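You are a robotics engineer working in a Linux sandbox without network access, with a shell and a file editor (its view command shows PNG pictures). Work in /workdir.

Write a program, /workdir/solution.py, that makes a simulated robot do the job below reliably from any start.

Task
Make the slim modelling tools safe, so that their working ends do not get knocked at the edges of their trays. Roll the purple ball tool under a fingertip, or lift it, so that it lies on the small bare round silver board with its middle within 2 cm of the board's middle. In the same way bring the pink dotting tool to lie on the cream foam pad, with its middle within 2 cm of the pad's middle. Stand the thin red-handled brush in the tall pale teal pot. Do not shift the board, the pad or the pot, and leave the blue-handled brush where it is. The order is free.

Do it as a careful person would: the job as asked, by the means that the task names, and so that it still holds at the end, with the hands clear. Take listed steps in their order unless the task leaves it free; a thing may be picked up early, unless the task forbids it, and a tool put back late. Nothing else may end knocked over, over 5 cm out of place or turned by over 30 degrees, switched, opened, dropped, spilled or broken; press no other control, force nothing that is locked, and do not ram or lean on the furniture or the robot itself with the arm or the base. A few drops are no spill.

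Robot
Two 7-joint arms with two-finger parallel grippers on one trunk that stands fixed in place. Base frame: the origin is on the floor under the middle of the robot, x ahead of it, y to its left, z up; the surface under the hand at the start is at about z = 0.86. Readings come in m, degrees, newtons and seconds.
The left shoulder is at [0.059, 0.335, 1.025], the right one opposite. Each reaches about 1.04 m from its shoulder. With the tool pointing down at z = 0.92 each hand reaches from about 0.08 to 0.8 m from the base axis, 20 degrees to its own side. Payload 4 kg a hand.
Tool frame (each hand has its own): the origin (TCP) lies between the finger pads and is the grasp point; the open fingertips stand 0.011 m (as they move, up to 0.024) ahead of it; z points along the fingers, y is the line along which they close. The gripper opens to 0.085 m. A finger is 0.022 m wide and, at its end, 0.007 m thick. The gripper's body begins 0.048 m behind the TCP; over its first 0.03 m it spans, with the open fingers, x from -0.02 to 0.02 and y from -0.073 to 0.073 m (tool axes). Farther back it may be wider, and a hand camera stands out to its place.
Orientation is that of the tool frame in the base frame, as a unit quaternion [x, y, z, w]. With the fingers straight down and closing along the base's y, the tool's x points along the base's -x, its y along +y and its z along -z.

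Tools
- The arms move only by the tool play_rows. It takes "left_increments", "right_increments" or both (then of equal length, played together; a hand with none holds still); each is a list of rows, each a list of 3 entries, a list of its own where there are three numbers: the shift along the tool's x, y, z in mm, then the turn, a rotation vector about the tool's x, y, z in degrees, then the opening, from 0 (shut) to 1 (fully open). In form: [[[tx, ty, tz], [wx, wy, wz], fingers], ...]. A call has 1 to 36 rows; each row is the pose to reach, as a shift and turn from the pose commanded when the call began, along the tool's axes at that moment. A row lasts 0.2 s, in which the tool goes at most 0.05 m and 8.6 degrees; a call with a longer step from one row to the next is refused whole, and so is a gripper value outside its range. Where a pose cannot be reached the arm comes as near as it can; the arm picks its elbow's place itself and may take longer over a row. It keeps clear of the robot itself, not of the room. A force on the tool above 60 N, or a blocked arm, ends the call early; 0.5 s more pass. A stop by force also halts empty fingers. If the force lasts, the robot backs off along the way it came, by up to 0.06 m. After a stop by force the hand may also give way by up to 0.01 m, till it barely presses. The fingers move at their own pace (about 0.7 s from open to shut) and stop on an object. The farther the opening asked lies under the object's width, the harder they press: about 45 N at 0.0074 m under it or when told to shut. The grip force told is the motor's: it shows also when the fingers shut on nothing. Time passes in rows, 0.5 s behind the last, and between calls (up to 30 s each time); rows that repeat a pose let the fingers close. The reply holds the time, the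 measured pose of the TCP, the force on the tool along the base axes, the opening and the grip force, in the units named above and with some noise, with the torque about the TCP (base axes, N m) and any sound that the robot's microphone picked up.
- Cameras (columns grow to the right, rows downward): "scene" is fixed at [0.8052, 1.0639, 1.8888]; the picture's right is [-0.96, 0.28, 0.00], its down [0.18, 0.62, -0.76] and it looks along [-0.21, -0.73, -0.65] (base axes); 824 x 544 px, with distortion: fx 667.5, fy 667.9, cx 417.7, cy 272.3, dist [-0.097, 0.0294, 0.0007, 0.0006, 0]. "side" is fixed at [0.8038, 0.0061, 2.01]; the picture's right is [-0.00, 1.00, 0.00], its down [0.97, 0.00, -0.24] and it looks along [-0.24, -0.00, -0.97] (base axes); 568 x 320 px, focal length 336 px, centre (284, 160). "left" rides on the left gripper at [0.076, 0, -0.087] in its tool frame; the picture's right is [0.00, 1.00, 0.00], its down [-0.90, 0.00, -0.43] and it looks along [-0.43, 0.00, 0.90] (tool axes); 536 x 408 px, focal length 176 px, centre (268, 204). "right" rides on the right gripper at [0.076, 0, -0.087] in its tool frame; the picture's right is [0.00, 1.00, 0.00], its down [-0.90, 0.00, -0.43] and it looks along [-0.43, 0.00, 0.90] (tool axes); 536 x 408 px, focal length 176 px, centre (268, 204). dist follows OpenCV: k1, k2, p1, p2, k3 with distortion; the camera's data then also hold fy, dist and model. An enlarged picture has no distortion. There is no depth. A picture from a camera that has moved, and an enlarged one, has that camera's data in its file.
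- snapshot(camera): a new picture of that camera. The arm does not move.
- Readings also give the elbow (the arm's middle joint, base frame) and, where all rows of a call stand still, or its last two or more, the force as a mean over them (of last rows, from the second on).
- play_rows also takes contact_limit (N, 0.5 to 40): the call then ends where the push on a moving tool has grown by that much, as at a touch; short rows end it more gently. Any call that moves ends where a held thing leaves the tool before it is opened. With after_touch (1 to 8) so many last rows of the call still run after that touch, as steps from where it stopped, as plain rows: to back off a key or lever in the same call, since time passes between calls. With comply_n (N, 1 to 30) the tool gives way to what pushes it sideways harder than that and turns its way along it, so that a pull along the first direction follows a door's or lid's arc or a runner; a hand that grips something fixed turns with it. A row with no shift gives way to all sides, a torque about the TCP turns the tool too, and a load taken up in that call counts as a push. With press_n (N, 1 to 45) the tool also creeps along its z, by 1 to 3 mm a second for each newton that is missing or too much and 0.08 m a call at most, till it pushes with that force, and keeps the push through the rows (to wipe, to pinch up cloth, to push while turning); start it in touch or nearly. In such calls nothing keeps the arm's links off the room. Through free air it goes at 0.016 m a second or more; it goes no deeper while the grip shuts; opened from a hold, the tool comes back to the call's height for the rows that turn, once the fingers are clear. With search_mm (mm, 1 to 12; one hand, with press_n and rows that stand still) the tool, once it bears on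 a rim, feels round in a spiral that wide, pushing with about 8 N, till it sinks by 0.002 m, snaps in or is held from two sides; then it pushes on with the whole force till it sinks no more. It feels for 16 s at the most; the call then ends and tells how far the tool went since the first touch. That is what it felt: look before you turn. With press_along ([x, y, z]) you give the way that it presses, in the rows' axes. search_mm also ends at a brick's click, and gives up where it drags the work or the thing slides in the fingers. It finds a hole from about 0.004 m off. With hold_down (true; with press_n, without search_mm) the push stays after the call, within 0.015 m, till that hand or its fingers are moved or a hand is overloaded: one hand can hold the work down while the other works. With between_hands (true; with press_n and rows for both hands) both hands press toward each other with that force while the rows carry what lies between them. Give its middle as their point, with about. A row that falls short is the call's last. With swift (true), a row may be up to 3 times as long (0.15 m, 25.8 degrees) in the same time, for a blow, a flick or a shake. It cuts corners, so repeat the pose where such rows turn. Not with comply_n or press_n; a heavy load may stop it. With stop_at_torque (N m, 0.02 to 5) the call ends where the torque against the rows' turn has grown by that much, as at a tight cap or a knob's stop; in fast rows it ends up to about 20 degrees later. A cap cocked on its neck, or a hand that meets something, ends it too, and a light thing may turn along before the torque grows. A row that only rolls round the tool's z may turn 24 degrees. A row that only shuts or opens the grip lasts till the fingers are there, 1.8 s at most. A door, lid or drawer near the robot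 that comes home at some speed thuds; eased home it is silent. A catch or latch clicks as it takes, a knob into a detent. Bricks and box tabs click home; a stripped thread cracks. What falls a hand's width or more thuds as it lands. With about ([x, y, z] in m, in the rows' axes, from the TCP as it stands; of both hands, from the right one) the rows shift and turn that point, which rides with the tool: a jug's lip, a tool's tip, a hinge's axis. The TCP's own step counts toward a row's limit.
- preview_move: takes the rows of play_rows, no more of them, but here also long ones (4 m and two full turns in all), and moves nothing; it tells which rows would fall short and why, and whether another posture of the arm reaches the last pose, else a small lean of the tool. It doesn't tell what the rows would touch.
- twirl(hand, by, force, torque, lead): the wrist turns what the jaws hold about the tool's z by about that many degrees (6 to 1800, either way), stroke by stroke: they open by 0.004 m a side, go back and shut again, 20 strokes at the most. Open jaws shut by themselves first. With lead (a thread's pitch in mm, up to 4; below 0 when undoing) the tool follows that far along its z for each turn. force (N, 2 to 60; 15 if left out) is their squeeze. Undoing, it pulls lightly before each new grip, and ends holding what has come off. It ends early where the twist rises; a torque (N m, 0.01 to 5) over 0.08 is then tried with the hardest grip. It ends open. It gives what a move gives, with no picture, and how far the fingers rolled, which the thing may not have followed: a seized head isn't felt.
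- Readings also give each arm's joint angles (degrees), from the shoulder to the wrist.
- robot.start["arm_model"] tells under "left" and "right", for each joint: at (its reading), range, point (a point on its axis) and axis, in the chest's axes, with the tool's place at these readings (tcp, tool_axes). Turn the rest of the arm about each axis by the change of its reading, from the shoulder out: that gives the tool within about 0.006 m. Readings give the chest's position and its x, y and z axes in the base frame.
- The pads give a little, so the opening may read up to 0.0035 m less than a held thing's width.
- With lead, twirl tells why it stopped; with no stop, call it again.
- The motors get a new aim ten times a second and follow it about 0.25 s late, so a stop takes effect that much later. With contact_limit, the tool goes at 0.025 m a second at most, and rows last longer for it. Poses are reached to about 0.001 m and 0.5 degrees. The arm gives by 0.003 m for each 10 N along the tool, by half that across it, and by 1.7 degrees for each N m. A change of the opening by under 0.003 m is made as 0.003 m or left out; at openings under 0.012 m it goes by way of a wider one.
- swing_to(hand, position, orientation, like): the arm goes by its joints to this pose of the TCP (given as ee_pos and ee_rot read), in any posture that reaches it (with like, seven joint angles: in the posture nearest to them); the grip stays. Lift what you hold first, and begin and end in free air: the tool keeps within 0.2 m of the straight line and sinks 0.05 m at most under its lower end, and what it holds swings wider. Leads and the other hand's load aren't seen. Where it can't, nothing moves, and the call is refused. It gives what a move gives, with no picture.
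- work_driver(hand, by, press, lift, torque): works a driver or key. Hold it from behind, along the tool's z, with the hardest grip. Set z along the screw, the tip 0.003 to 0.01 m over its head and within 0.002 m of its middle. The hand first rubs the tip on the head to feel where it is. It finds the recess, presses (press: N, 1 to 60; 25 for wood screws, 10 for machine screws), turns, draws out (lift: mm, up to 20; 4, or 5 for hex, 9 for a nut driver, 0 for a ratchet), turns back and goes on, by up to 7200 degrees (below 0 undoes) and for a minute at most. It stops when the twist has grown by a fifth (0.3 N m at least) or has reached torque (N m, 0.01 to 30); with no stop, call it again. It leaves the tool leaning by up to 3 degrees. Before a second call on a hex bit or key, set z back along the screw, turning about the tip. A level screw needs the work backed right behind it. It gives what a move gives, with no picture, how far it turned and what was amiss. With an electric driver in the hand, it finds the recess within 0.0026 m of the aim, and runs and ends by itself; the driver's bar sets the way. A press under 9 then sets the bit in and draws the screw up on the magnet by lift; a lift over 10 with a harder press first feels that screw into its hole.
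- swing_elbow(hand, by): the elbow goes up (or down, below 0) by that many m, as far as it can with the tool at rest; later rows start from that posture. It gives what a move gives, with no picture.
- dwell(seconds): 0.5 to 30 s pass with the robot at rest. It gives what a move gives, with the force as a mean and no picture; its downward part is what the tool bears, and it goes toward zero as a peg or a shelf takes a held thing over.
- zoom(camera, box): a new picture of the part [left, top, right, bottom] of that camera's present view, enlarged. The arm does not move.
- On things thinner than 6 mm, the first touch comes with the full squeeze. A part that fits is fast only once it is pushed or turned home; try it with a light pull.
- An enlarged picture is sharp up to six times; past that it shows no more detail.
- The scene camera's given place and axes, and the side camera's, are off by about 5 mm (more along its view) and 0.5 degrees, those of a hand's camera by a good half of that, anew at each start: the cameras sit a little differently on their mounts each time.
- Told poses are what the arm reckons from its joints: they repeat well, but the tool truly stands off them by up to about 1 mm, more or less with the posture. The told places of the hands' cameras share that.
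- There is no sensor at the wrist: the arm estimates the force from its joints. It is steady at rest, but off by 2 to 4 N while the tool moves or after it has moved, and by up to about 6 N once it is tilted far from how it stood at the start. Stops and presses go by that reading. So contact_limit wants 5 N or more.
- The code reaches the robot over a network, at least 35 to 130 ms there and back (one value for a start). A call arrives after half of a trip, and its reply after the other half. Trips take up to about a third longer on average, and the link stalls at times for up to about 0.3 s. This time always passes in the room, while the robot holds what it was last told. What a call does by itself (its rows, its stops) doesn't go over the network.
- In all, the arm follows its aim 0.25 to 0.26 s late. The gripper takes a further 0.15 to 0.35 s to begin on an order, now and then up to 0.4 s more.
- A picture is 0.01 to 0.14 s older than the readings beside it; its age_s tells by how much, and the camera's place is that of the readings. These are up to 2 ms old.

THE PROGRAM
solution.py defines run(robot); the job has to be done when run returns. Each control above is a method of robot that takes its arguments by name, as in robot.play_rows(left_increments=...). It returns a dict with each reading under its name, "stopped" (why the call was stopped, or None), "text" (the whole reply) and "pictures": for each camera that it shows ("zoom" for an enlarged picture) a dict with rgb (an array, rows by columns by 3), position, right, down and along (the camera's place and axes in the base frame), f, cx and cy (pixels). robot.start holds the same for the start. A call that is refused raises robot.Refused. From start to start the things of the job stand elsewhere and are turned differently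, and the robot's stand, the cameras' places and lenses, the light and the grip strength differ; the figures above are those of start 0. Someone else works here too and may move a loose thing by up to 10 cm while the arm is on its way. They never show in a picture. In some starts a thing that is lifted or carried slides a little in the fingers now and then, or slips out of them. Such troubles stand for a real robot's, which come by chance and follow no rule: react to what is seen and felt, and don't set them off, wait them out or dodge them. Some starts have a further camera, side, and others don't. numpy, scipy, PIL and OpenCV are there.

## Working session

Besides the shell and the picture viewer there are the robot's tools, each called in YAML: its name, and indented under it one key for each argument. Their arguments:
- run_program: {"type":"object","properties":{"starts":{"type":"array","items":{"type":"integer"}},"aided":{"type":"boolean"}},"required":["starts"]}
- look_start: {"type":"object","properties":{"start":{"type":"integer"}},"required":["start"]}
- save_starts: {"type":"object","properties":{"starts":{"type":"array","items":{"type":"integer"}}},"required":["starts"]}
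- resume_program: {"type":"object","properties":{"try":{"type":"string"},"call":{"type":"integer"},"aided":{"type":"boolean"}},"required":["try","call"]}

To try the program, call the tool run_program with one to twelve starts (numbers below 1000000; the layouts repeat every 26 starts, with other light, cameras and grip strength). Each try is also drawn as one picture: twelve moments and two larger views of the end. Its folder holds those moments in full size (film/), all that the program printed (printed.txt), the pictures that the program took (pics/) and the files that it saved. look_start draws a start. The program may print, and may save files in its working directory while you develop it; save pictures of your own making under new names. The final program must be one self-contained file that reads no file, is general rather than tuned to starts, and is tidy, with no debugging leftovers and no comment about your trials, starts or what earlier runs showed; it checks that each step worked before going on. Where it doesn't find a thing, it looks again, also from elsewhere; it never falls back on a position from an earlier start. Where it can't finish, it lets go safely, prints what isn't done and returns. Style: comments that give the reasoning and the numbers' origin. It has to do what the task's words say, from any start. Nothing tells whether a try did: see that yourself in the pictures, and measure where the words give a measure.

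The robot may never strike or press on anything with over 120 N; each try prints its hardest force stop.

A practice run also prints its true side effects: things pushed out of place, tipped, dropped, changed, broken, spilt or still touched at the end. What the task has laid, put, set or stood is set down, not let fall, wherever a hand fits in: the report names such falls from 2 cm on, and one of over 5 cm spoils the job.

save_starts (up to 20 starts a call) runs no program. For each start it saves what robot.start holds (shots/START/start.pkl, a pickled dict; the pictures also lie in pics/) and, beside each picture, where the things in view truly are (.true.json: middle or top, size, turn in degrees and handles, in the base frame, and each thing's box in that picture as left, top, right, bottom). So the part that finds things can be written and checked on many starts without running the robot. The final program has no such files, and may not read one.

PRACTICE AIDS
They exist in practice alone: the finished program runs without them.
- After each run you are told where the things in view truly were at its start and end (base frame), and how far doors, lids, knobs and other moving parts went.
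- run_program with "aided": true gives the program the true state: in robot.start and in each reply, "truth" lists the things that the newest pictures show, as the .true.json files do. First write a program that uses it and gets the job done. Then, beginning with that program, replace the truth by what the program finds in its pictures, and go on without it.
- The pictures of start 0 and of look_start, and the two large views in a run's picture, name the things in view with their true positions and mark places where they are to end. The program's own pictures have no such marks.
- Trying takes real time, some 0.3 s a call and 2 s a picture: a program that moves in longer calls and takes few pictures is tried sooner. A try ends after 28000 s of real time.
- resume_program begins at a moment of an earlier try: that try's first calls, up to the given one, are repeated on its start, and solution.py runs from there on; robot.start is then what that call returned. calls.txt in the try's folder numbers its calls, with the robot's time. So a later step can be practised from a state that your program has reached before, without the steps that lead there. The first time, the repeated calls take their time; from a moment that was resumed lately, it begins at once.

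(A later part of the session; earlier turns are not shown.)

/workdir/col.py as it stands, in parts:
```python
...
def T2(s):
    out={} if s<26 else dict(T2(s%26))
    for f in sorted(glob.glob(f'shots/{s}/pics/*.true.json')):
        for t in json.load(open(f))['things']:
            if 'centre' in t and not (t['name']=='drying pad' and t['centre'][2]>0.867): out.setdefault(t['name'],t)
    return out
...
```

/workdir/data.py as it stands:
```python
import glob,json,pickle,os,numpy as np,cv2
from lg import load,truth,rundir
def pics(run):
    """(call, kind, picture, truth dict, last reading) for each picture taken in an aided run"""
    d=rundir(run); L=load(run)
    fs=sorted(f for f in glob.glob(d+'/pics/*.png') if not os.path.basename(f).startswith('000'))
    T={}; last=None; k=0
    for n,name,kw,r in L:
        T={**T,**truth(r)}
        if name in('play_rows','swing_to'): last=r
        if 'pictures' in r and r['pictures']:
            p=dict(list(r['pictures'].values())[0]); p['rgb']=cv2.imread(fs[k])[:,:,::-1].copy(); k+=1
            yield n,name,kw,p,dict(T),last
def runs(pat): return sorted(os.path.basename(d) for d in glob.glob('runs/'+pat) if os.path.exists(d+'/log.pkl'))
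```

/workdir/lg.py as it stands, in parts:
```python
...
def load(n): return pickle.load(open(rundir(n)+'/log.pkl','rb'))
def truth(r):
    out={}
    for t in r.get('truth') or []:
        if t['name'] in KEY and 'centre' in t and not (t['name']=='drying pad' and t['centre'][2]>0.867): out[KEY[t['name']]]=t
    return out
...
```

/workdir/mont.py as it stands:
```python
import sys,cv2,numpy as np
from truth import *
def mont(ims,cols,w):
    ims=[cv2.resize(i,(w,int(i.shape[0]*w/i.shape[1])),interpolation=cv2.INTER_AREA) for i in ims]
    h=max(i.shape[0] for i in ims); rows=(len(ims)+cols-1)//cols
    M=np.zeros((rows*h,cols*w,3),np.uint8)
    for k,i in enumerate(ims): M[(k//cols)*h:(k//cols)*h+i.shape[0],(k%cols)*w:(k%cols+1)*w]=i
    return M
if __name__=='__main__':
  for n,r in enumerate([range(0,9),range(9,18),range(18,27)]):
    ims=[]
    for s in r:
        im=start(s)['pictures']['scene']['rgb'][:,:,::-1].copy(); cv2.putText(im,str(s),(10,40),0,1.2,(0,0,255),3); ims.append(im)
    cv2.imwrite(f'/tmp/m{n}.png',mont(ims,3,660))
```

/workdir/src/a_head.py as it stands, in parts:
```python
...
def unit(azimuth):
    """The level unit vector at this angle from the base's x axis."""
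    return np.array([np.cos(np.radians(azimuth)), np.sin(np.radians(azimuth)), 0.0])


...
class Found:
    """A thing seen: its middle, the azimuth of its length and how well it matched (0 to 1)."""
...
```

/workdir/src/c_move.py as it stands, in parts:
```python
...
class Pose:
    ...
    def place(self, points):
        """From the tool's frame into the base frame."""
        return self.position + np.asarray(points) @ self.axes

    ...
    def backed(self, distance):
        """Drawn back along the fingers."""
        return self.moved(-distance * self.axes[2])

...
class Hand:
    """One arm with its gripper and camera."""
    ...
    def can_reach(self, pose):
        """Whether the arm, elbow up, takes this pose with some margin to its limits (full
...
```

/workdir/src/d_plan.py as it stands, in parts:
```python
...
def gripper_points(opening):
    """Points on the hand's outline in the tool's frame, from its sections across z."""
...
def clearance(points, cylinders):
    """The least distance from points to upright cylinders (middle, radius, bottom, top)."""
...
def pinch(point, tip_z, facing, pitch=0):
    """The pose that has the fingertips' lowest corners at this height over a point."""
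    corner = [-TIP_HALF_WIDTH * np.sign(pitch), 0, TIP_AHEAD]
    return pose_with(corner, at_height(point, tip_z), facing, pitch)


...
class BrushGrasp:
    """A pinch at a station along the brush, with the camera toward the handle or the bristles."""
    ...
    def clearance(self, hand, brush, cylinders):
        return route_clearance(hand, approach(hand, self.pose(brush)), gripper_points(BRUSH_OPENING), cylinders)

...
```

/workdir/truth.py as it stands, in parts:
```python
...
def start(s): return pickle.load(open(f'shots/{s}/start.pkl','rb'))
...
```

```bash
cd /workdir && cat truth.py col.py lg.py zs.py ev.py && python3 - <<'E'
from col import T2
import numpy as np
for s in range(26):
    T=T2(s); pad=np.array(T['drying pad']['centre']); tt=pad+[.255,-.465,0]
    b=T['brush']; 
    if s==0: print(T.keys(), b)
    print(s, np.round(tt[:2],3), np.round(b['centre'],3), b.get('turn') or b.get('yaw'), 'rel',np.round((np.array(b['centre'])-tt)[:2],3), round(np.hypot(*(np.array(b['centre'])-tt)[:2]),3))
E
```

```text
import json,glob,pickle,numpy as np
def things(s):
    out={}
    for f in sorted(glob.glob(f'shots/{s}/pics/*.true.json')):
        for t in json.load(open(f))['things']:
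            k=t['name']+('_top' if 'top' in t else '')
            if k=='sugar blossom': continue
            out.setdefault(k,t)
    return out
def start(s): return pickle.load(open(f'shots/{s}/start.pkl','rb'))
if __name__=='__main__':
  for s in range(40):
    T=things(s); d=start(s)
    print(s, list(d['pictures']), d['left_ee_pos'], d['right_ee_pos'], d['pictures']['scene']['position'], d['chest position'])
    for k,t in T.items():
        if 'centre' in t: print('    ',k,t['centre'],t['size'],t['yaw'],t['tilt'],t['foot_top_z'])
from truth import *
from geo import *
import pickle
def T2(s):
    out={} if s<26 else dict(T2(s%26))
    for f in sorted(glob.glob(f'shots/{s}/pics/*.true.json')):
        for t in json.load(open(f))['things']:
            if 'centre' in t and not (t['name']=='drying pad' and t['centre'][2]>0.867): out.setdefault(t['name'],t)
    return out
if __name__=='__main__':
  S={}
  for s in range(40):
    T=T2(s); d=start(s)
    for cam in ('left','right'):
        p=d['pictures'][cam]; im=p['rgb'].astype(float)
        def patch(P,r=3):
            u,v=project(p,P)
            if not(r<u<535-r and r<v<228): return None
            return im[int(v)-r:int(v)+r+1,int(u)-r:int(u)+r+1].reshape(-1,3)
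        pad=np.array(T['drying pad']['centre']); bd=np.array(T['small cake board']['centre']); ball=np.array(T['ball tool']['centre'])
        w=patch(pad+[-.11,0,0],5)
        def add(k,x,f=None):
            if x is None: return
            c=np.median(x,0) if f is None else x[np.argsort(f(x))[-5:]].mean(0)
            S.setdefault(k,[]).append(np.r_[c,np.median(w,0) if w is not None else [np.nan]*3])
        add('wood',w); add('pad',patch(pad+[.035,0,.006],2)); add('board',patch(bd-(ball-bd)*.5,3))
        add('ball',patch(ball),lambda x:x[:,2]-x[:,1]); add('dot',patch(T['dotting tool']['centre']),lambda x:x[:,2]+x[:,0]-2*x[:,1])
        add('red',patch(T['dusting brush']['centre']),lambda x:(x[:,2]+x[:,0]-2*x[:,1])/x.sum(1))
        add('pot',patch(np.array(T['brush pot']['centre'])+[0,0,.047],4))
        add('mat',patch(pad+[.18,0,0],3))
  import colorsys
  for k,v in S.items():
    v=np.array(v); c=v[:,:3]; hsv=np.array([colorsys.rgb_to_hsv(*x) for x in c]); h=hsv[:,0]*360; 
    if k in('red',): h=(h+180)%360-180
    q=lambda a:np.nanpercentile(a,[0,5,50,95,100]).round(2)
    print(k,len(v),'H',q(h),'S',q(hsv[:,1]),'V',q(hsv[:,2]),'\n    rg',q((c[:,0]-c[:,1])/c.sum(1)),'gb',q((c[:,1]-c[:,2])/c.sum(1)),'V/wood',q(c.sum(1)/v[:,3:].sum(1)))
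  print([ (round(start(s)['left_joint angles'][6]),round(start(s)['right_joint angles'][6])) for s in range(40)])
  print(max(abs(abs(start(s)[h+'_ee_rot'][1])-1) for s in range(40) for h in('left','right')), min(start(s)[h+'_ee_pos'][2] for s in range(40) for h in('left','right')))
import sys,glob,pickle,numpy as np
KEY = {"ball tool": "ball", "small cake board": "board", "dotting tool": "dot", "drying pad": "pad", "dusting brush": "brush", "glue brush": "blue", "brush pot": "pot"}
def rundir(n): return (glob.glob(f'runs/{n}') or glob.glob(f'runs/{n}*'))[0]
def load(n): return pickle.load(open(rundir(n)+'/log.pkl','rb'))
def truth(r):
    out={}
    for t in r.get('truth') or []:
        if t['name'] in KEY and 'centre' in t and not (t['name']=='drying pad' and t['centre'][2]>0.867): out[KEY[t['name']]]=t
    return out
if __name__=='__main__':
    L=load(sys.argv[1]); a,b=(int(sys.argv[2]),int(sys.argv[3])) if len(sys.argv)>2 else (0,9999)
    last={}
    for n,name,kw,r in L:
        side=kw.get('hand') or kw.get('camera') or ('left' if 'left_increments' in kw else 'right')
        s=f'{n:3d} {name[:5]} {side[0]}'
        if name=='play_rows':
            s+=f" t{r['time_s']} p{np.round(r[side+'_ee_pos'],4)} w{r[side+'_width']} F{r[side+'_wrist_force']}"+(' feel' if 'contact_limit' in kw else '')
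        if r.get('stopped'): s+=' STOP '+r['stopped']
        ch=''
        for k,t in truth(r).items():
            v=(tuple(t['centre']),t['yaw'],t['tilt'])
            if last.get(k)!=v: ch+=f' | {k} {v}'; last[k]=v
        if a<=n<=b and (ch or len(sys.argv)>4 or 'feel' in s or 'STOP' in s): print(s+ch)
import sys,glob,cv2
from mont import mont
from lg import rundir; d=rundir(sys.argv[1])
fs=sorted(f for f in glob.glob(d+'/pics/*.png') if not f.split('/')[-1].startswith('000'))
if len(sys.argv)>2: fs=fs[int(sys.argv[2]):int(sys.argv[3]) if len(sys.argv)>3 else None]
ims=[]
for f in fs:
    im=cv2.imread(f); im=cv2.copyMakeBorder(im,0,max(0,408-im.shape[0]),0,max(0,536-im.shape[1]),cv2.BORDER_CONSTANT)
    cv2.putText(im,f.split('/')[-1][:-4],(5,25),0,.9,(0,0,255),2); ims.append(im)
cols=5 if len(ims)>12 else 4 if len(ims)>6 else 3
cv2.imwrite('/tmp/z.png',mont(ims,cols,1600//cols)); print(len(fs))
"""events in aided runs: in-hand slides, slips, things moved by themselves"""
import sys,numpy as np
from lg import *
from data import runs
from scipy.spatial.transform import Rotation as R
for run in runs(sys.argv[1]):
    L=load(run); last={}; held=None; out=[]; first={}
    for n,name,kw,r in L:
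        T=truth(r)
        if name in('play_rows','swing_to'):
            side=kw.get('hand') or ('left' if 'left_increments' in kw else 'right')
            p=np.array(r[side+'_ee_pos']); Q=R.from_quat(r[side+'_ee_rot']); w=r[side+'_width']
            shut=name=='play_rows' and kw[side+'_increments'][-1][2]==0 or (name=='swing_to' and held)
            was=held
            if shut and w>0.002:
                k=held[0] if held else min((k for k in('ball','dot','brush') if k in T),key=lambda k:np.linalg.norm(T[k]['centre']-p))
                if k in T:
                    loc=Q.inv().apply(T[k]['centre']-p)*1000
                    if held and np.linalg.norm(loc-held[1])>2.6: out.append(f'{n}:{k} slid {np.round(loc-held[1]).astype(int)} w{held[2]}->{w} z{T[k]["foot_top_z"]}')
                    if not held or np.linalg.norm(loc-held[1])>2.6: held=(k,loc,w)
            else:
                if held and shut: out.append(f'{n}:{held[0]} SLIP at z{p[2]:.2f} t{r["time_s"]}')
                held=None
            if r.get('stopped') and 'left the tool' not in r['stopped']: out.append(f'{n}:STOP {r["stopped"][:60]}')
        for k,t in T.items():
            cpos=np.array(t['centre'])
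            if k in last and not(held and held[0]==k) and not(was and was[0]==k):
                d=np.linalg.norm(cpos-last[k][0])*1000
                if d>(1.5 if k in('board','pad','pot','blue') else 7): out.append(f'{n}:{k} MOVED {np.round((cpos-last[k][0])*1000).astype(int)} yaw{last[k][1]}->{t["yaw"]} t{r.get("time_s")} hand{np.round(p,2)}')
            last[k]=(cpos,t['yaw'])
    print(run,'; '.join(out))Traceback (most recent call last):
  File "<stdin>", line 5, in <module>
KeyError: 'brush'
```

```bash
cd /workdir && python3 zs.py 009_start11 44 48; cat runs/009_start11/notes.txt | tail -20
```

```text
4
171 sight pot (0.5590,-0.4210,0.955 az0 s0.69)
171 stands False
174 sight red brush (0.6611,-0.3404,0.864 az2 s0.99)
175 turntable (0.7545,-0.4841,0.923 az0 s0.81)
179 sight pot (0.5590,-0.4210,0.955 az0 s0.69)
179 stands False
182 sight red brush (0.6610,-0.3405,0.864 az2 s0.99)
183 turntable (0.7545,-0.4841,0.923 az0 s0.83)
187 sight pot (0.5590,-0.4210,0.955 az0 s0.68)
187 stands False
190 sight red brush (0.6610,-0.3403,0.864 az2 s0.99)
191 turntable (0.7545,-0.4841,0.923 az0 s0.82)
195 sight pot (0.5590,-0.4210,0.955 az0 s0.69)
195 stands False
198 sight red brush (0.6608,-0.3403,0.864 az2 s0.99)
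199 turntable (0.7545,-0.4841,0.923 az0 s0.83)
203 sight pot (0.5590,-0.4210,0.955 az0 s0.69)
203 stands False
206 sight red brush (0.6609,-0.3402,0.864 az2 s0.99)
207 turntable (0.7530,-0.4841,0.923 az0 s0.83)
```

View /tmp/z.png

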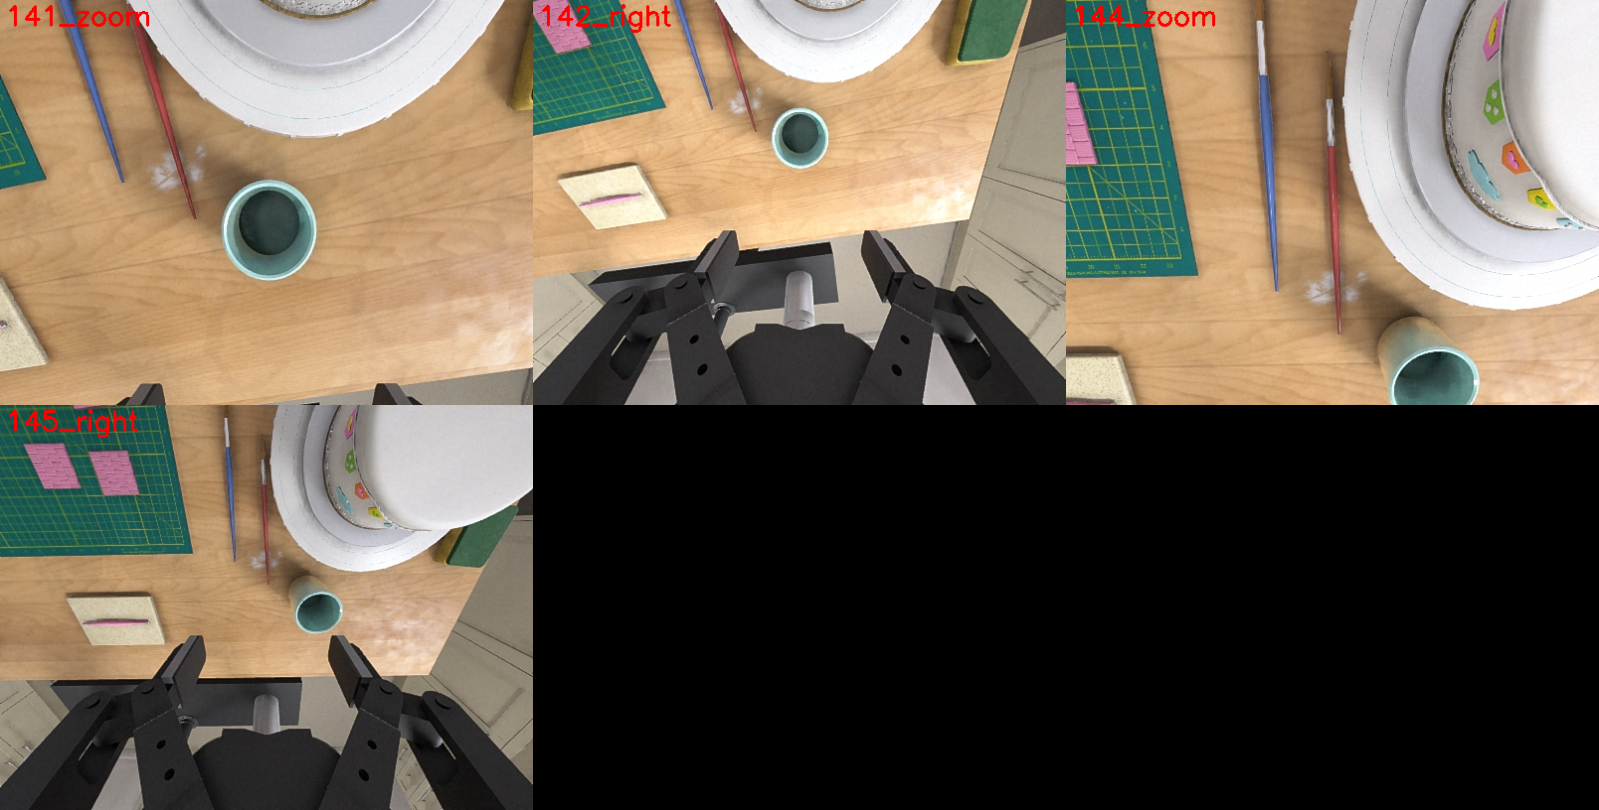

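```bash
cd /workdir && python3 - <<'E'
from col import T2
import numpy as np
for s in range(26):
    T=T2(s); pad=np.array(T['drying pad']['centre']); tt=pad+[.255,-.465,0]
    b=T['dusting brush']; pot=np.array(T['brush pot']['centre'])
    print(s, 'tt',np.round(tt[:2],3), 'brush',np.round(b['centre'][:2],3), b.get('yaw'), 'rel',np.round((np.array(b['centre'])-tt)[:2],3), round(np.hypot(*(np.array(b['centre'])-tt)[:2]),3), 'pot',np.round(pot[:2],3))
E
```

```text
0 tt [ 0.805 -0.435] brush [ 0.79  -0.195] 1.0 rel [-0.015  0.24 ] 0.24 pot [ 0.456 -0.37 ]
1 tt [ 0.705 -0.535] brush [ 0.696 -0.365] -180.0 rel [-0.009  0.17 ] 0.17 pot [ 0.489 -0.441]
2 tt [ 0.855 -0.485] brush [ 0.625 -0.349] -95.0 rel [-0.23   0.136] 0.267 pot [ 0.527 -0.309]
3 tt [ 0.755 -0.535] brush [ 0.74  -0.295] 1.0 rel [-0.015  0.24 ] 0.24 pot [ 0.494 -0.439]
4 tt [ 0.705 -0.385] brush [ 0.631 -0.245] -1.0 rel [-0.074  0.14 ] 0.158 pot [ 0.316 -0.135]
5 tt [ 0.805 -0.485] brush [ 0.763 -0.243] -177.0 rel [-0.042  0.242] 0.246 pot [ 0.406 -0.282]
6 tt [ 0.705 -0.435] brush [ 0.69  -0.195] 1.0 rel [-0.015  0.24 ] 0.24 pot [ 0.324 -0.309]
7 tt [ 0.705 -0.535] brush [ 0.552 -0.469] -84.0 rel [-0.153  0.066] 0.167 pot [ 0.408 -0.299]
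8 tt [ 0.805 -0.535] brush [ 0.79  -0.295] 1.0 rel [-0.015  0.24 ] 0.24 pot [ 0.532 -0.396]
9 tt [ 0.755 -0.435] brush [ 0.74  -0.195] 1.0 rel [-0.015  0.24 ] 0.24 pot [ 0.368 -0.248]
10 tt [ 0.755 -0.585] brush [ 0.74  -0.345] 1.0 rel [-0.015  0.24 ] 0.24 pot [ 0.524 -0.404]
11 tt [ 0.755 -0.485] brush [ 0.689 -0.34 ] 2.0 rel [-0.066  0.145] 0.159 pot [ 0.559 -0.42 ]
12 tt [ 0.705 -0.485] brush [ 0.69  -0.245] 1.0 rel [-0.015  0.24 ] 0.24 pot [ 0.409 -0.37 ]
13 tt [ 0.705 -0.435] brush [ 0.69  -0.195] 1.0 rel [-0.015  0.24 ] 0.24 pot [ 0.396 -0.271]
14 tt [ 0.805 -0.485] brush [ 0.756 -0.224] -1.0 rel [-0.049  0.261] 0.266 pot [ 0.513 -0.295]
15 tt [ 0.755 -0.385] brush [ 0.673 -0.253] 5.0 rel [-0.082  0.132] 0.155 pot [ 0.449 -0.34 ]
16 tt [ 0.755 -0.535] brush [ 0.74  -0.295] 1.0 rel [-0.015  0.24 ] 0.24 pot [ 0.371 -0.265]
17 tt [ 0.755 -0.535] brush [ 0.74  -0.295] 1.0 rel [-0.015  0.24 ] 0.24 pot [ 0.416 -0.446]
18 tt [ 0.805 -0.585] brush [ 0.786 -0.337] 178.0 rel [-0.019  0.248] 0.249 pot [ 0.613 -0.394]
19 tt [ 0.655 -0.435] brush [ 0.64  -0.195] 1.0 rel [-0.015  0.24 ] 0.24 pot [ 0.346 -0.215]
20 tt [ 0.655 -0.535] brush [ 0.64  -0.295] 1.0 rel [-0.015  0.24 ] 0.24 pot [ 0.444 -0.401]
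21 tt [ 0.755 -0.585] brush [ 0.74  -0.345] 1.0 rel [-0.015  0.24 ] 0.24 pot [ 0.544 -0.341]
22 tt [ 0.655 -0.385] brush [ 0.621 -0.243] 176.0 rel [-0.034  0.142] 0.146 pot [ 0.368 -0.152]
23 tt [ 0.805 -0.585] brush [ 0.79  -0.345] 1.0 rel [-0.015  0.24 ] 0.24 pot [ 0.608 -0.467]
24 tt [ 0.805 -0.585] brush [ 0.79  -0.345] 1.0 rel [-0.015  0.24 ] 0.24 pot [ 0.58  -0.574]
25 tt [ 0.655 -0.585] brush [ 0.683 -0.347] 179.0 rel [0.028 0.238] 0.24 pot [ 0.471 -0.564]
```

```bash
cd /workdir && cat > t_clear.py <<'E'
import core as c,numpy as np,itertools
from truth import start
from col import T2
from scipy.spatial.transform import Rotation as Ro
class R: pass
r=R(); r.start=start(0); hand=c.Hand(r,'right')
def span_ok(pose):
    x,_,z=pose.axes; w=pose.position-c.WRIST_TO_TCP*z-hand.shoulder
    return .29<np.linalg.norm(w)<.715
def dense(opening):
    P=c.gripper_points(opening); return P
for s,dy in((1,0),(1,-.006),(1,-.02),(4,0),(7,0),(11,0),(15,0),(22,0),(2,0)):
    T=T2(s); m=np.array(T['drying pad']['centre'])+[.255,-.465,0]; b=T['dusting brush']
    brush=c.Found(np.array(b['centre'])-.029*c.unit(b['yaw'])+[0,dy,0],b['yaw'],1); brush.middle[2]=.8645
    cyl=[(m,.1,.86,.943),(m,.138,*c.PLATE_Z),(m,.08,.86,1.043),(np.array(T['brush pot']['centre']),.037,.86,.955)]
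    res=[]
    for st,p,th,sk,ro in itertools.product((.02,.03,.04,.055,.07,.085,.1,.115,.13,.145,.16,.175,.187),(0,10,20,30,40,50,60),(0,1),(0,10,-10),(0,8,-8)):
        if sk and ro: continue
        g=c.BrushGrasp(st,th,p); pt=brush.middle+(st-.0825)*c.unit(brush.azimuth)
        pose=c.pinch(pt,.861,brush.azimuth+180*th+sk,p)
        if not span_ok(pose) or not span_ok(pose.backed(.045)): continue
        pts=np.array([pose.backed(d).place(dense(.016)) for d in np.arange(0,.2,.008)])
        if ro: pts=Ro.from_rotvec(c.unit(brush.azimuth)*np.radians(ro)).apply(pts.reshape(-1,3)-pt)+pt
        res.append((round(c.clearance(pts,cyl)*1000),st,p,th,sk,ro,hand.can_reach(pose) and hand.can_reach(pose.backed(.045))))
    def best(f): 
        x=sorted([r for r in res if f(r)],key=lambda r:(-r[0],r[2],-r[1]))[:1]; return x and x[0][:6]
    print(s,dy,'now',best(lambda r:r[1]>=.07 and r[2]<=40 and not r[4] and not r[5] and r[6]),
      '| +bend',best(lambda r:r[1]>=.07 and r[2]<=40 and not r[4] and not r[5]),'| +60',best(lambda r:r[1]>=.07 and not r[4] and not r[5]),
      '| +thin',best(lambda r: r[2]<=40 and not r[4] and not r[5]),'| skew',best(lambda r:r[1]>=.07 and r[2]<=40 and not r[5]),'| roll',best(lambda r:r[1]>=.07 and r[2]<=40 and not r[4]))
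E
python3 t_clear.py; python3 - <<'E'
import pickle
d=pickle.load(open('/workdir/shots/0/start.pkl','rb'))
print(d['arm_model']['right'])
E
```

```text
1 0 now (8, 0.187, 20, 1, 0, 0) | +bend (14, 0.187, 30, 1, 0, 0) | +60 (14, 0.187, 30, 1, 0, 0) | +thin (14, 0.187, 30, 1, 0, 0) | skew (20, 0.187, 30, 1, -10, 0) | roll (20, 0.187, 30, 1, 0, 8)
1 -0.006 now (3, 0.187, 20, 1, 0, 0) | +bend (9, 0.187, 30, 1, 0, 0) | +60 (9, 0.187, 30, 1, 0, 0) | +thin (9, 0.187, 30, 1, 0, 0) | skew (15, 0.187, 30, 1, -10, 0) | roll (17, 0.187, 30, 1, 0, 8)
1 -0.02 now (-5, 0.187, 20, 1, 0, 0) | +bend (-2, 0.187, 30, 1, 0, 0) | +60 (-2, 0.187, 30, 1, 0, 0) | +thin (-2, 0.187, 30, 1, 0, 0) | skew (5, 0.187, 30, 1, -10, 0) | roll (6, 0.187, 30, 1, 0, 8)
4 0 now (6, 0.07, 20, 0, 0, 0) | +bend (20, 0.07, 40, 0, 0, 0) | +60 (20, 0.07, 40, 0, 0, 0) | +thin (20, 0.03, 0, 0, 0, 0) | skew (20, 0.07, 30, 0, -10, 0) | roll (20, 0.07, 30, 0, 0, -8)
7 0 now (20, 0.07, 30, 0, 0, 0) | +bend (20, 0.07, 30, 0, 0, 0) | +60 (20, 0.07, 30, 0, 0, 0) | +thin (20, 0.04, 0, 0, 0, 0) | skew (20, 0.07, 20, 0, 10, 0) | roll (20, 0.07, 20, 0, 0, 8)
11 0 now (0, 0.07, 20, 0, 0, 0) | +bend (0, 0.07, 20, 0, 0, 0) | +60 (0, 0.07, 20, 0, 0, 0) | +thin (7, 0.04, 10, 1, 0, 0) | skew (4, 0.07, 20, 0, -10, 0) | roll (7, 0.07, 20, 0, 0, -8)
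15 0 now (1, 0.07, 20, 0, 0, 0) | +bend (19, 0.07, 40, 0, 0, 0) | +60 (19, 0.07, 40, 0, 0, 0) | +thin (20, 0.02, 0, 0, 0, 0) | skew (20, 0.07, 40, 0, -10, 0) | roll (20, 0.07, 40, 0, 0, -8)
22 0 now (7, 0.187, 20, 1, 0, 0) | +bend (20, 0.187, 40, 1, 0, 0) | +60 (20, 0.187, 40, 1, 0, 0) | +thin (20, 0.187, 40, 1, 0, 0) | skew (20, 0.187, 30, 1, -10, 0) | roll (20, 0.187, 30, 1, 0, 8)
2 0 now (20, 0.187, 0, 0, 0, 0) | +bend (20, 0.187, 0, 0, 0, 0) | +60 (20, 0.187, 0, 0, 0, 0) | +thin (20, 0.187, 0, 0, 0, 0) | skew (20, 0.187, 0, 0, 0, 0) | roll (20, 0.187, 0, 0, 0, 0)
{'at': [-0.42, 15.28, -33.91, 75.58, 8.62, 91.59, 147.65], 'range': [[-175.0, 175.0], [-126.0, 126.0], [-175.0, 175.0], [2.0, 145.0], [-175.0, 175.0], [-117.0, 117.0], [-175.0, 175.0]], 'point': [[0.06, -0.33, -0.1284], [0.06, -0.3354, 0.0], [0.1153, -0.3422, 0.2029], [0.1674, -0.3373, 0.4068], [0.3401, -0.2206, 0.4137], [0.4295, -0.1639, 0.4167], [0.4298, -0.1641, 0.2492]], 'axis': [[0.0, 0.0, 1.0], [0.0074, 1.0, 0.0], [-0.2635, 0.0019, -0.9647], [-0.5321, 0.8338, 0.147], [-0.8449, -0.5341, -0.0284], [-0.5343, 0.8453, -0.0028], [-0.002, 0.0021, 1.0]], 'slides': [False, False, False, False, False, False, False], 'tcp': [0.4301, -0.1644, 0.1072], 'tool_axes': [[-1.0, 0.001, -0.002], [0.001, 1.0, -0.0021], [0.002, -0.0021, -1.0]]}
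```

```bash
cd /workdir && for r in 008_start7 008_start12; do head -c 1200 runs/$r/printed.txt; echo; done; python3 - <<'E'
from lg import *
from data import runs
for run in runs('00[89]_*'):
    L=load(run); J=np.array([r['right_joint angles'] for n,name,kw,r in L if name in('play_rows','swing_to')])
    i=np.argmin(abs(J[:,5])); print(run,'min j6',J[i],'| range j3',J[:,2].min(),J[:,2].max(),'j5',J[:,4].min(),J[:,4].max(),'j7',J[:,6].min(),J[:,6].max())
E
```

```text
calls 57 cpu 18.9
Traceback (most recent call last):
  File "solution.py", line 986, in run
    _run(p)
    ~~~~^^^
  File "solution.py", line 962, in run
    job.attempt("brush", job.stand_brush)
    ~~~~~~~~~~~^^^^^^^^^^^^^^^^^^^^^^^^^^
  File "solution.py", line 946, in attempt
    if step():
       ~~~~^^
  File "solution.py", line 888, in stand_brush
    self.fetch_brush(brush, grasp, Floor(bench_view, pot.middle, 0.35, 0.003, but=brush))
    ~~~~~~~~~~~~~~~~^^^^^^^^^^^^^^^^^^^^^^^^^^^^^^^^^^^^^^^^^^^^^^^^^^^^^^^^^^^^^^^^^^^^^
  File "solution.py", line 902, in fetch_brush
    free, route, place = best
    ^^^^^^^^^^^^^^^^^^
TypeError: cannot unpack non-iterable NoneType object

brush: the arm could not reach a pose
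calls 91 cpu 26.0
Traceback (most recent call last):
  File "solution.py", line 946, in attempt
    if step():
       ~~~~^^
  File "solution.py", line 876, in stand_brush
    pot, picture = self.locate(POT)
                   ~~~~~~~~~~~^^^^^
  File "solution.py", line 779, in locate
    for guess in self.guesses(thing, near):
                 ~~~~~~~~~~~~^^^^^^^^^^^^^
  File "solution.py", line 771, in guesses
    for picture in self.wide_views():
                   ~~~~~~~~~~~~~~~^^
  File "solution.py", line 764, in wide_views
    yield self.go_over(np.array([x, y, BENCH_Z])).snapshot()
          ~~~~~~~~~~~~^^^^^^^^^^^^^^^^^^^^^^^^^^^
  File "solution.py", line 753, in go_over
    hand.rise(self.height)
    ~~~~~~~~~^^^^^^^^^^^^^
  File "solution.py", line 492, in rise
    self.move(self.drawn_in(self.pose.backed_to(z)))
    ~~~~~~~~~^^^^^^^^^^^^^^^^^^^^^^^^^^^^^^^^^^^^^^^
  File "solution.py", line 477, in move
    raise Trouble("the arm could not reach a pose")
<run_path>.Trouble: the arm could not reach a pose

During handling of the above exception, another exception occurred:

Traceback (most recent call last):
008_start1 min j6 [-10.5  34.9 -10.4  93.1   9.9  32.6  -4.3] | range j3 -83.9 41.7 j5 -31.0 63.9 j7 -123.8 145.0
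008_start10 min j6 [ 22.5  20.4  36.4 119.5 -17.1  45.1 -80.8] | range j3 -5.4 142.2 j5 -17.1 56.9 j7 -95.9 133.3
008_start11 min j6 [ 1.5 33.9  5.5 94.8 -8.4 31.8 10.6] | range j3 -32.4 35.0 j5 -39.6 31.5 j7 -120.0 150.2
008_start12 min j6 [ -88.2  -38.6 -110.1  123.4  -12.4   32.9  -64.9] | range j3 -114.9 1.6 j5 -41.5 24.7 j7 -74.1 144.9
008_start2 min j6 [25.5 44.6 -6.9 68.1  5.2 67.6 57.8] | range j3 -12.0 23.2 j5 -22.7 33.1 j7 1.2 146.2
008_start3 min j6 [  13.4   26.   -28.3  121.3   60.    50.3 -129.8] | range j3 -88.4 8.5 j5 -20.6 60.0 j7 -129.8 142.6
008_start4 min j6 [  6.7  29.6  -6.6 103.2  15.7  29.  -26.2] | range j3 -33.1 22.3 j5 -29.5 30.0 j7 -109.8 143.3
008_start5 min j6 [  6.9  40.9  -2.7  85.9  11.9  23.7 -15.6] | range j3 -64.6 0.6 j5 -0.6 39.4 j7 -16.4 145.7
008_start6 min j6 [ 17.3  22.   32.2 116.4 -16.2  45.7 -65.7] | range j3 -0.2 93.0 j5 -43.7 30.8 j7 -77.6 154.3
008_start7 min j6 [28.2 15.  -7.8 77.3  1.7 88.  -1.5] | range j3 -7.9 74.2 j5 -12.5 38.6 j7 -1.8 141.0
008_start8 min j6 [-20.   43.2   6.5  72.7  -5.2  64.8 -93.3] | range j3 -54.9 8.9 j5 -8.3 37.6 j7 -94.7 157.7
008_start9 min j6 [ 19.3  27.7  19.  103.8 -11.3  50.2 -70.1] | range j3 -19.5 26.9 j5 -27.2 34.1 j7 -75.3 143.1
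009_start1 min j6 [-8.3 32.1 -5.5 98.4  3.  30.   2. ] | range j3 -83.9 -0.2 j5 -0.2 20.6 j7 -6.1 145.0
009_start11 min j6 [-11.2  19.8  -1.   70.5   0.2  89.5   0.7] | range j3 -32.4 1.8 j5 -0.5 7.4 j7 -1.3 150.2
009_start12 min j6 [ -88.5  -38.1 -107.1  126.8  -15.4   30.   -58.4] | range j3 -107.1 -2.5 j5 -52.2 25.6 j7 -65.9 144.9
009_start7 min j6 [  32.7   41.7   31.4   98.3   26.1   49.6 -110.7] | range j3 -35.2 74.2 j5 -39.1 38.6 j7 -117.5 144.0
```

```bash
cd /workdir && python3 - <<'E'
from lg import *
from data import runs
import core as c
for run in runs('00[789]_*'):
    L=load(run); T={}; prev=1
    for n,name,kw,r in L:
        T={**T,**truth(r)}
        if name=='play_rows' and 'right_increments' in kw:
            o=kw['right_increments'][-1][2]
            if o==0 and prev>0 and np.linalg.norm(np.array(T['brush']['centre'])-r['right_ee_pos'])<.1:
                from scipy.spatial.transform import Rotation as R
                tip=np.array(r['right_ee_pos'])+R.from_quat(r['right_ee_rot']).apply([0,0,.02])
                b=T['brush']; st=(tip-np.array(b['centre']))@c.unit(b['yaw'])+.1115
                print(run,n,'station %.3f'%st,'w',r['right_width'],b['centre'][2],b['size'],b['tilt'],b['foot_top_z'])
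            prev=o
E
```

```text
007_start0 59 station 0.111 w 0.0084 0.865 [0.225, 0.009, 0.01] 1 [0.86, 0.87]
007_start0 78 station 0.128 w 0.0093 0.865 [0.225, 0.009, 0.01] 1 [0.86, 0.87]
008_start1 54 station 0.150 w 0.0081 0.865 [0.225, 0.009, 0.01] 2 [0.859, 0.872]
008_start1 77 station 0.126 w 0.0093 0.865 [0.225, 0.009, 0.01] 1 [0.86, 0.87]
008_start10 54 station 0.114 w 0.0084 0.865 [0.225, 0.009, 0.01] 1 [0.86, 0.87]
008_start10 75 station 0.129 w 0.0092 0.865 [0.225, 0.009, 0.01] 1 [0.86, 0.87]
008_start11 59 station 0.081 w 0.0063 0.865 [0.225, 0.009, 0.01] 4 [0.86, 0.87]
008_start11 76 station 0.081 w 0.0063 0.865 [0.225, 0.009, 0.01] 16 [0.859, 0.871]
008_start11 98 station 0.125 w 0.0091 0.865 [0.225, 0.009, 0.01] 20 [0.858, 0.871]
008_start12 55 station 0.128 w 0.0092 0.865 [0.225, 0.009, 0.01] 0 [0.86, 0.87]
008_start12 74 station 0.130 w 0.0092 0.865 [0.225, 0.009, 0.01] 1 [0.86, 0.87]
008_start2 63 station 0.125 w 0.0091 0.865 [0.225, 0.009, 0.01] 1 [0.86, 0.87]
008_start3 55 station 0.100 w 0.008 0.865 [0.225, 0.009, 0.01] 0 [0.86, 0.87]
008_start3 74 station 0.127 w 0.0091 0.865 [0.225, 0.009, 0.01] 0 [0.86, 0.87]
008_start4 55 station 0.080 w 0.0065 0.865 [0.225, 0.009, 0.01] 0 [0.86, 0.87]
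008_start4 75 station 0.127 w 0.0092 0.865 [0.225, 0.009, 0.01] 1 [0.86, 0.87]
008_start5 54 station 0.130 w 0.0092 0.865 [0.225, 0.009, 0.01] 1 [0.86, 0.87]
008_start6 54 station 0.130 w 0.0092 0.865 [0.225, 0.009, 0.01] 1 [0.86, 0.87]
008_start6 74 station 0.129 w 0.0092 0.865 [0.225, 0.009, 0.01] 1 [0.86, 0.87]
008_start8 54 station 0.121 w 0.0084 0.865 [0.225, 0.009, 0.01] 1 [0.86, 0.87]
008_start8 72 station 0.082 w 0.0072 0.864 [0.225, 0.009, 0.01] 71 [0.857, 0.872]
008_start8 93 station 0.132 w 0.0091 0.864 [0.225, 0.009, 0.01] 73 [0.856, 0.872]
008_start9 58 station 0.100 w 0.008 0.865 [0.225, 0.009, 0.01] 1 [0.86, 0.87]
008_start9 77 station 0.128 w 0.0092 0.865 [0.225, 0.009, 0.01] 0 [0.86, 0.87]
009_start1 55 station 0.176 w 0.0069 0.865 [0.225, 0.009, 0.01] 0 [0.86, 0.87]
009_start12 56 station 0.129 w 0.0092 0.865 [0.225, 0.009, 0.01] 1 [0.86, 0.87]
009_start12 76 station 0.130 w 0.0092 0.865 [0.225, 0.009, 0.01] 1 [0.86, 0.87]
009_start7 56 station 0.075 w 0.0061 0.865 [0.225, 0.009, 0.01] 0 [0.86, 0.87]
009_start7 76 station 0.127 w 0.0094 0.865 [0.225, 0.009, 0.01] 2 [0.86, 0.87]
```

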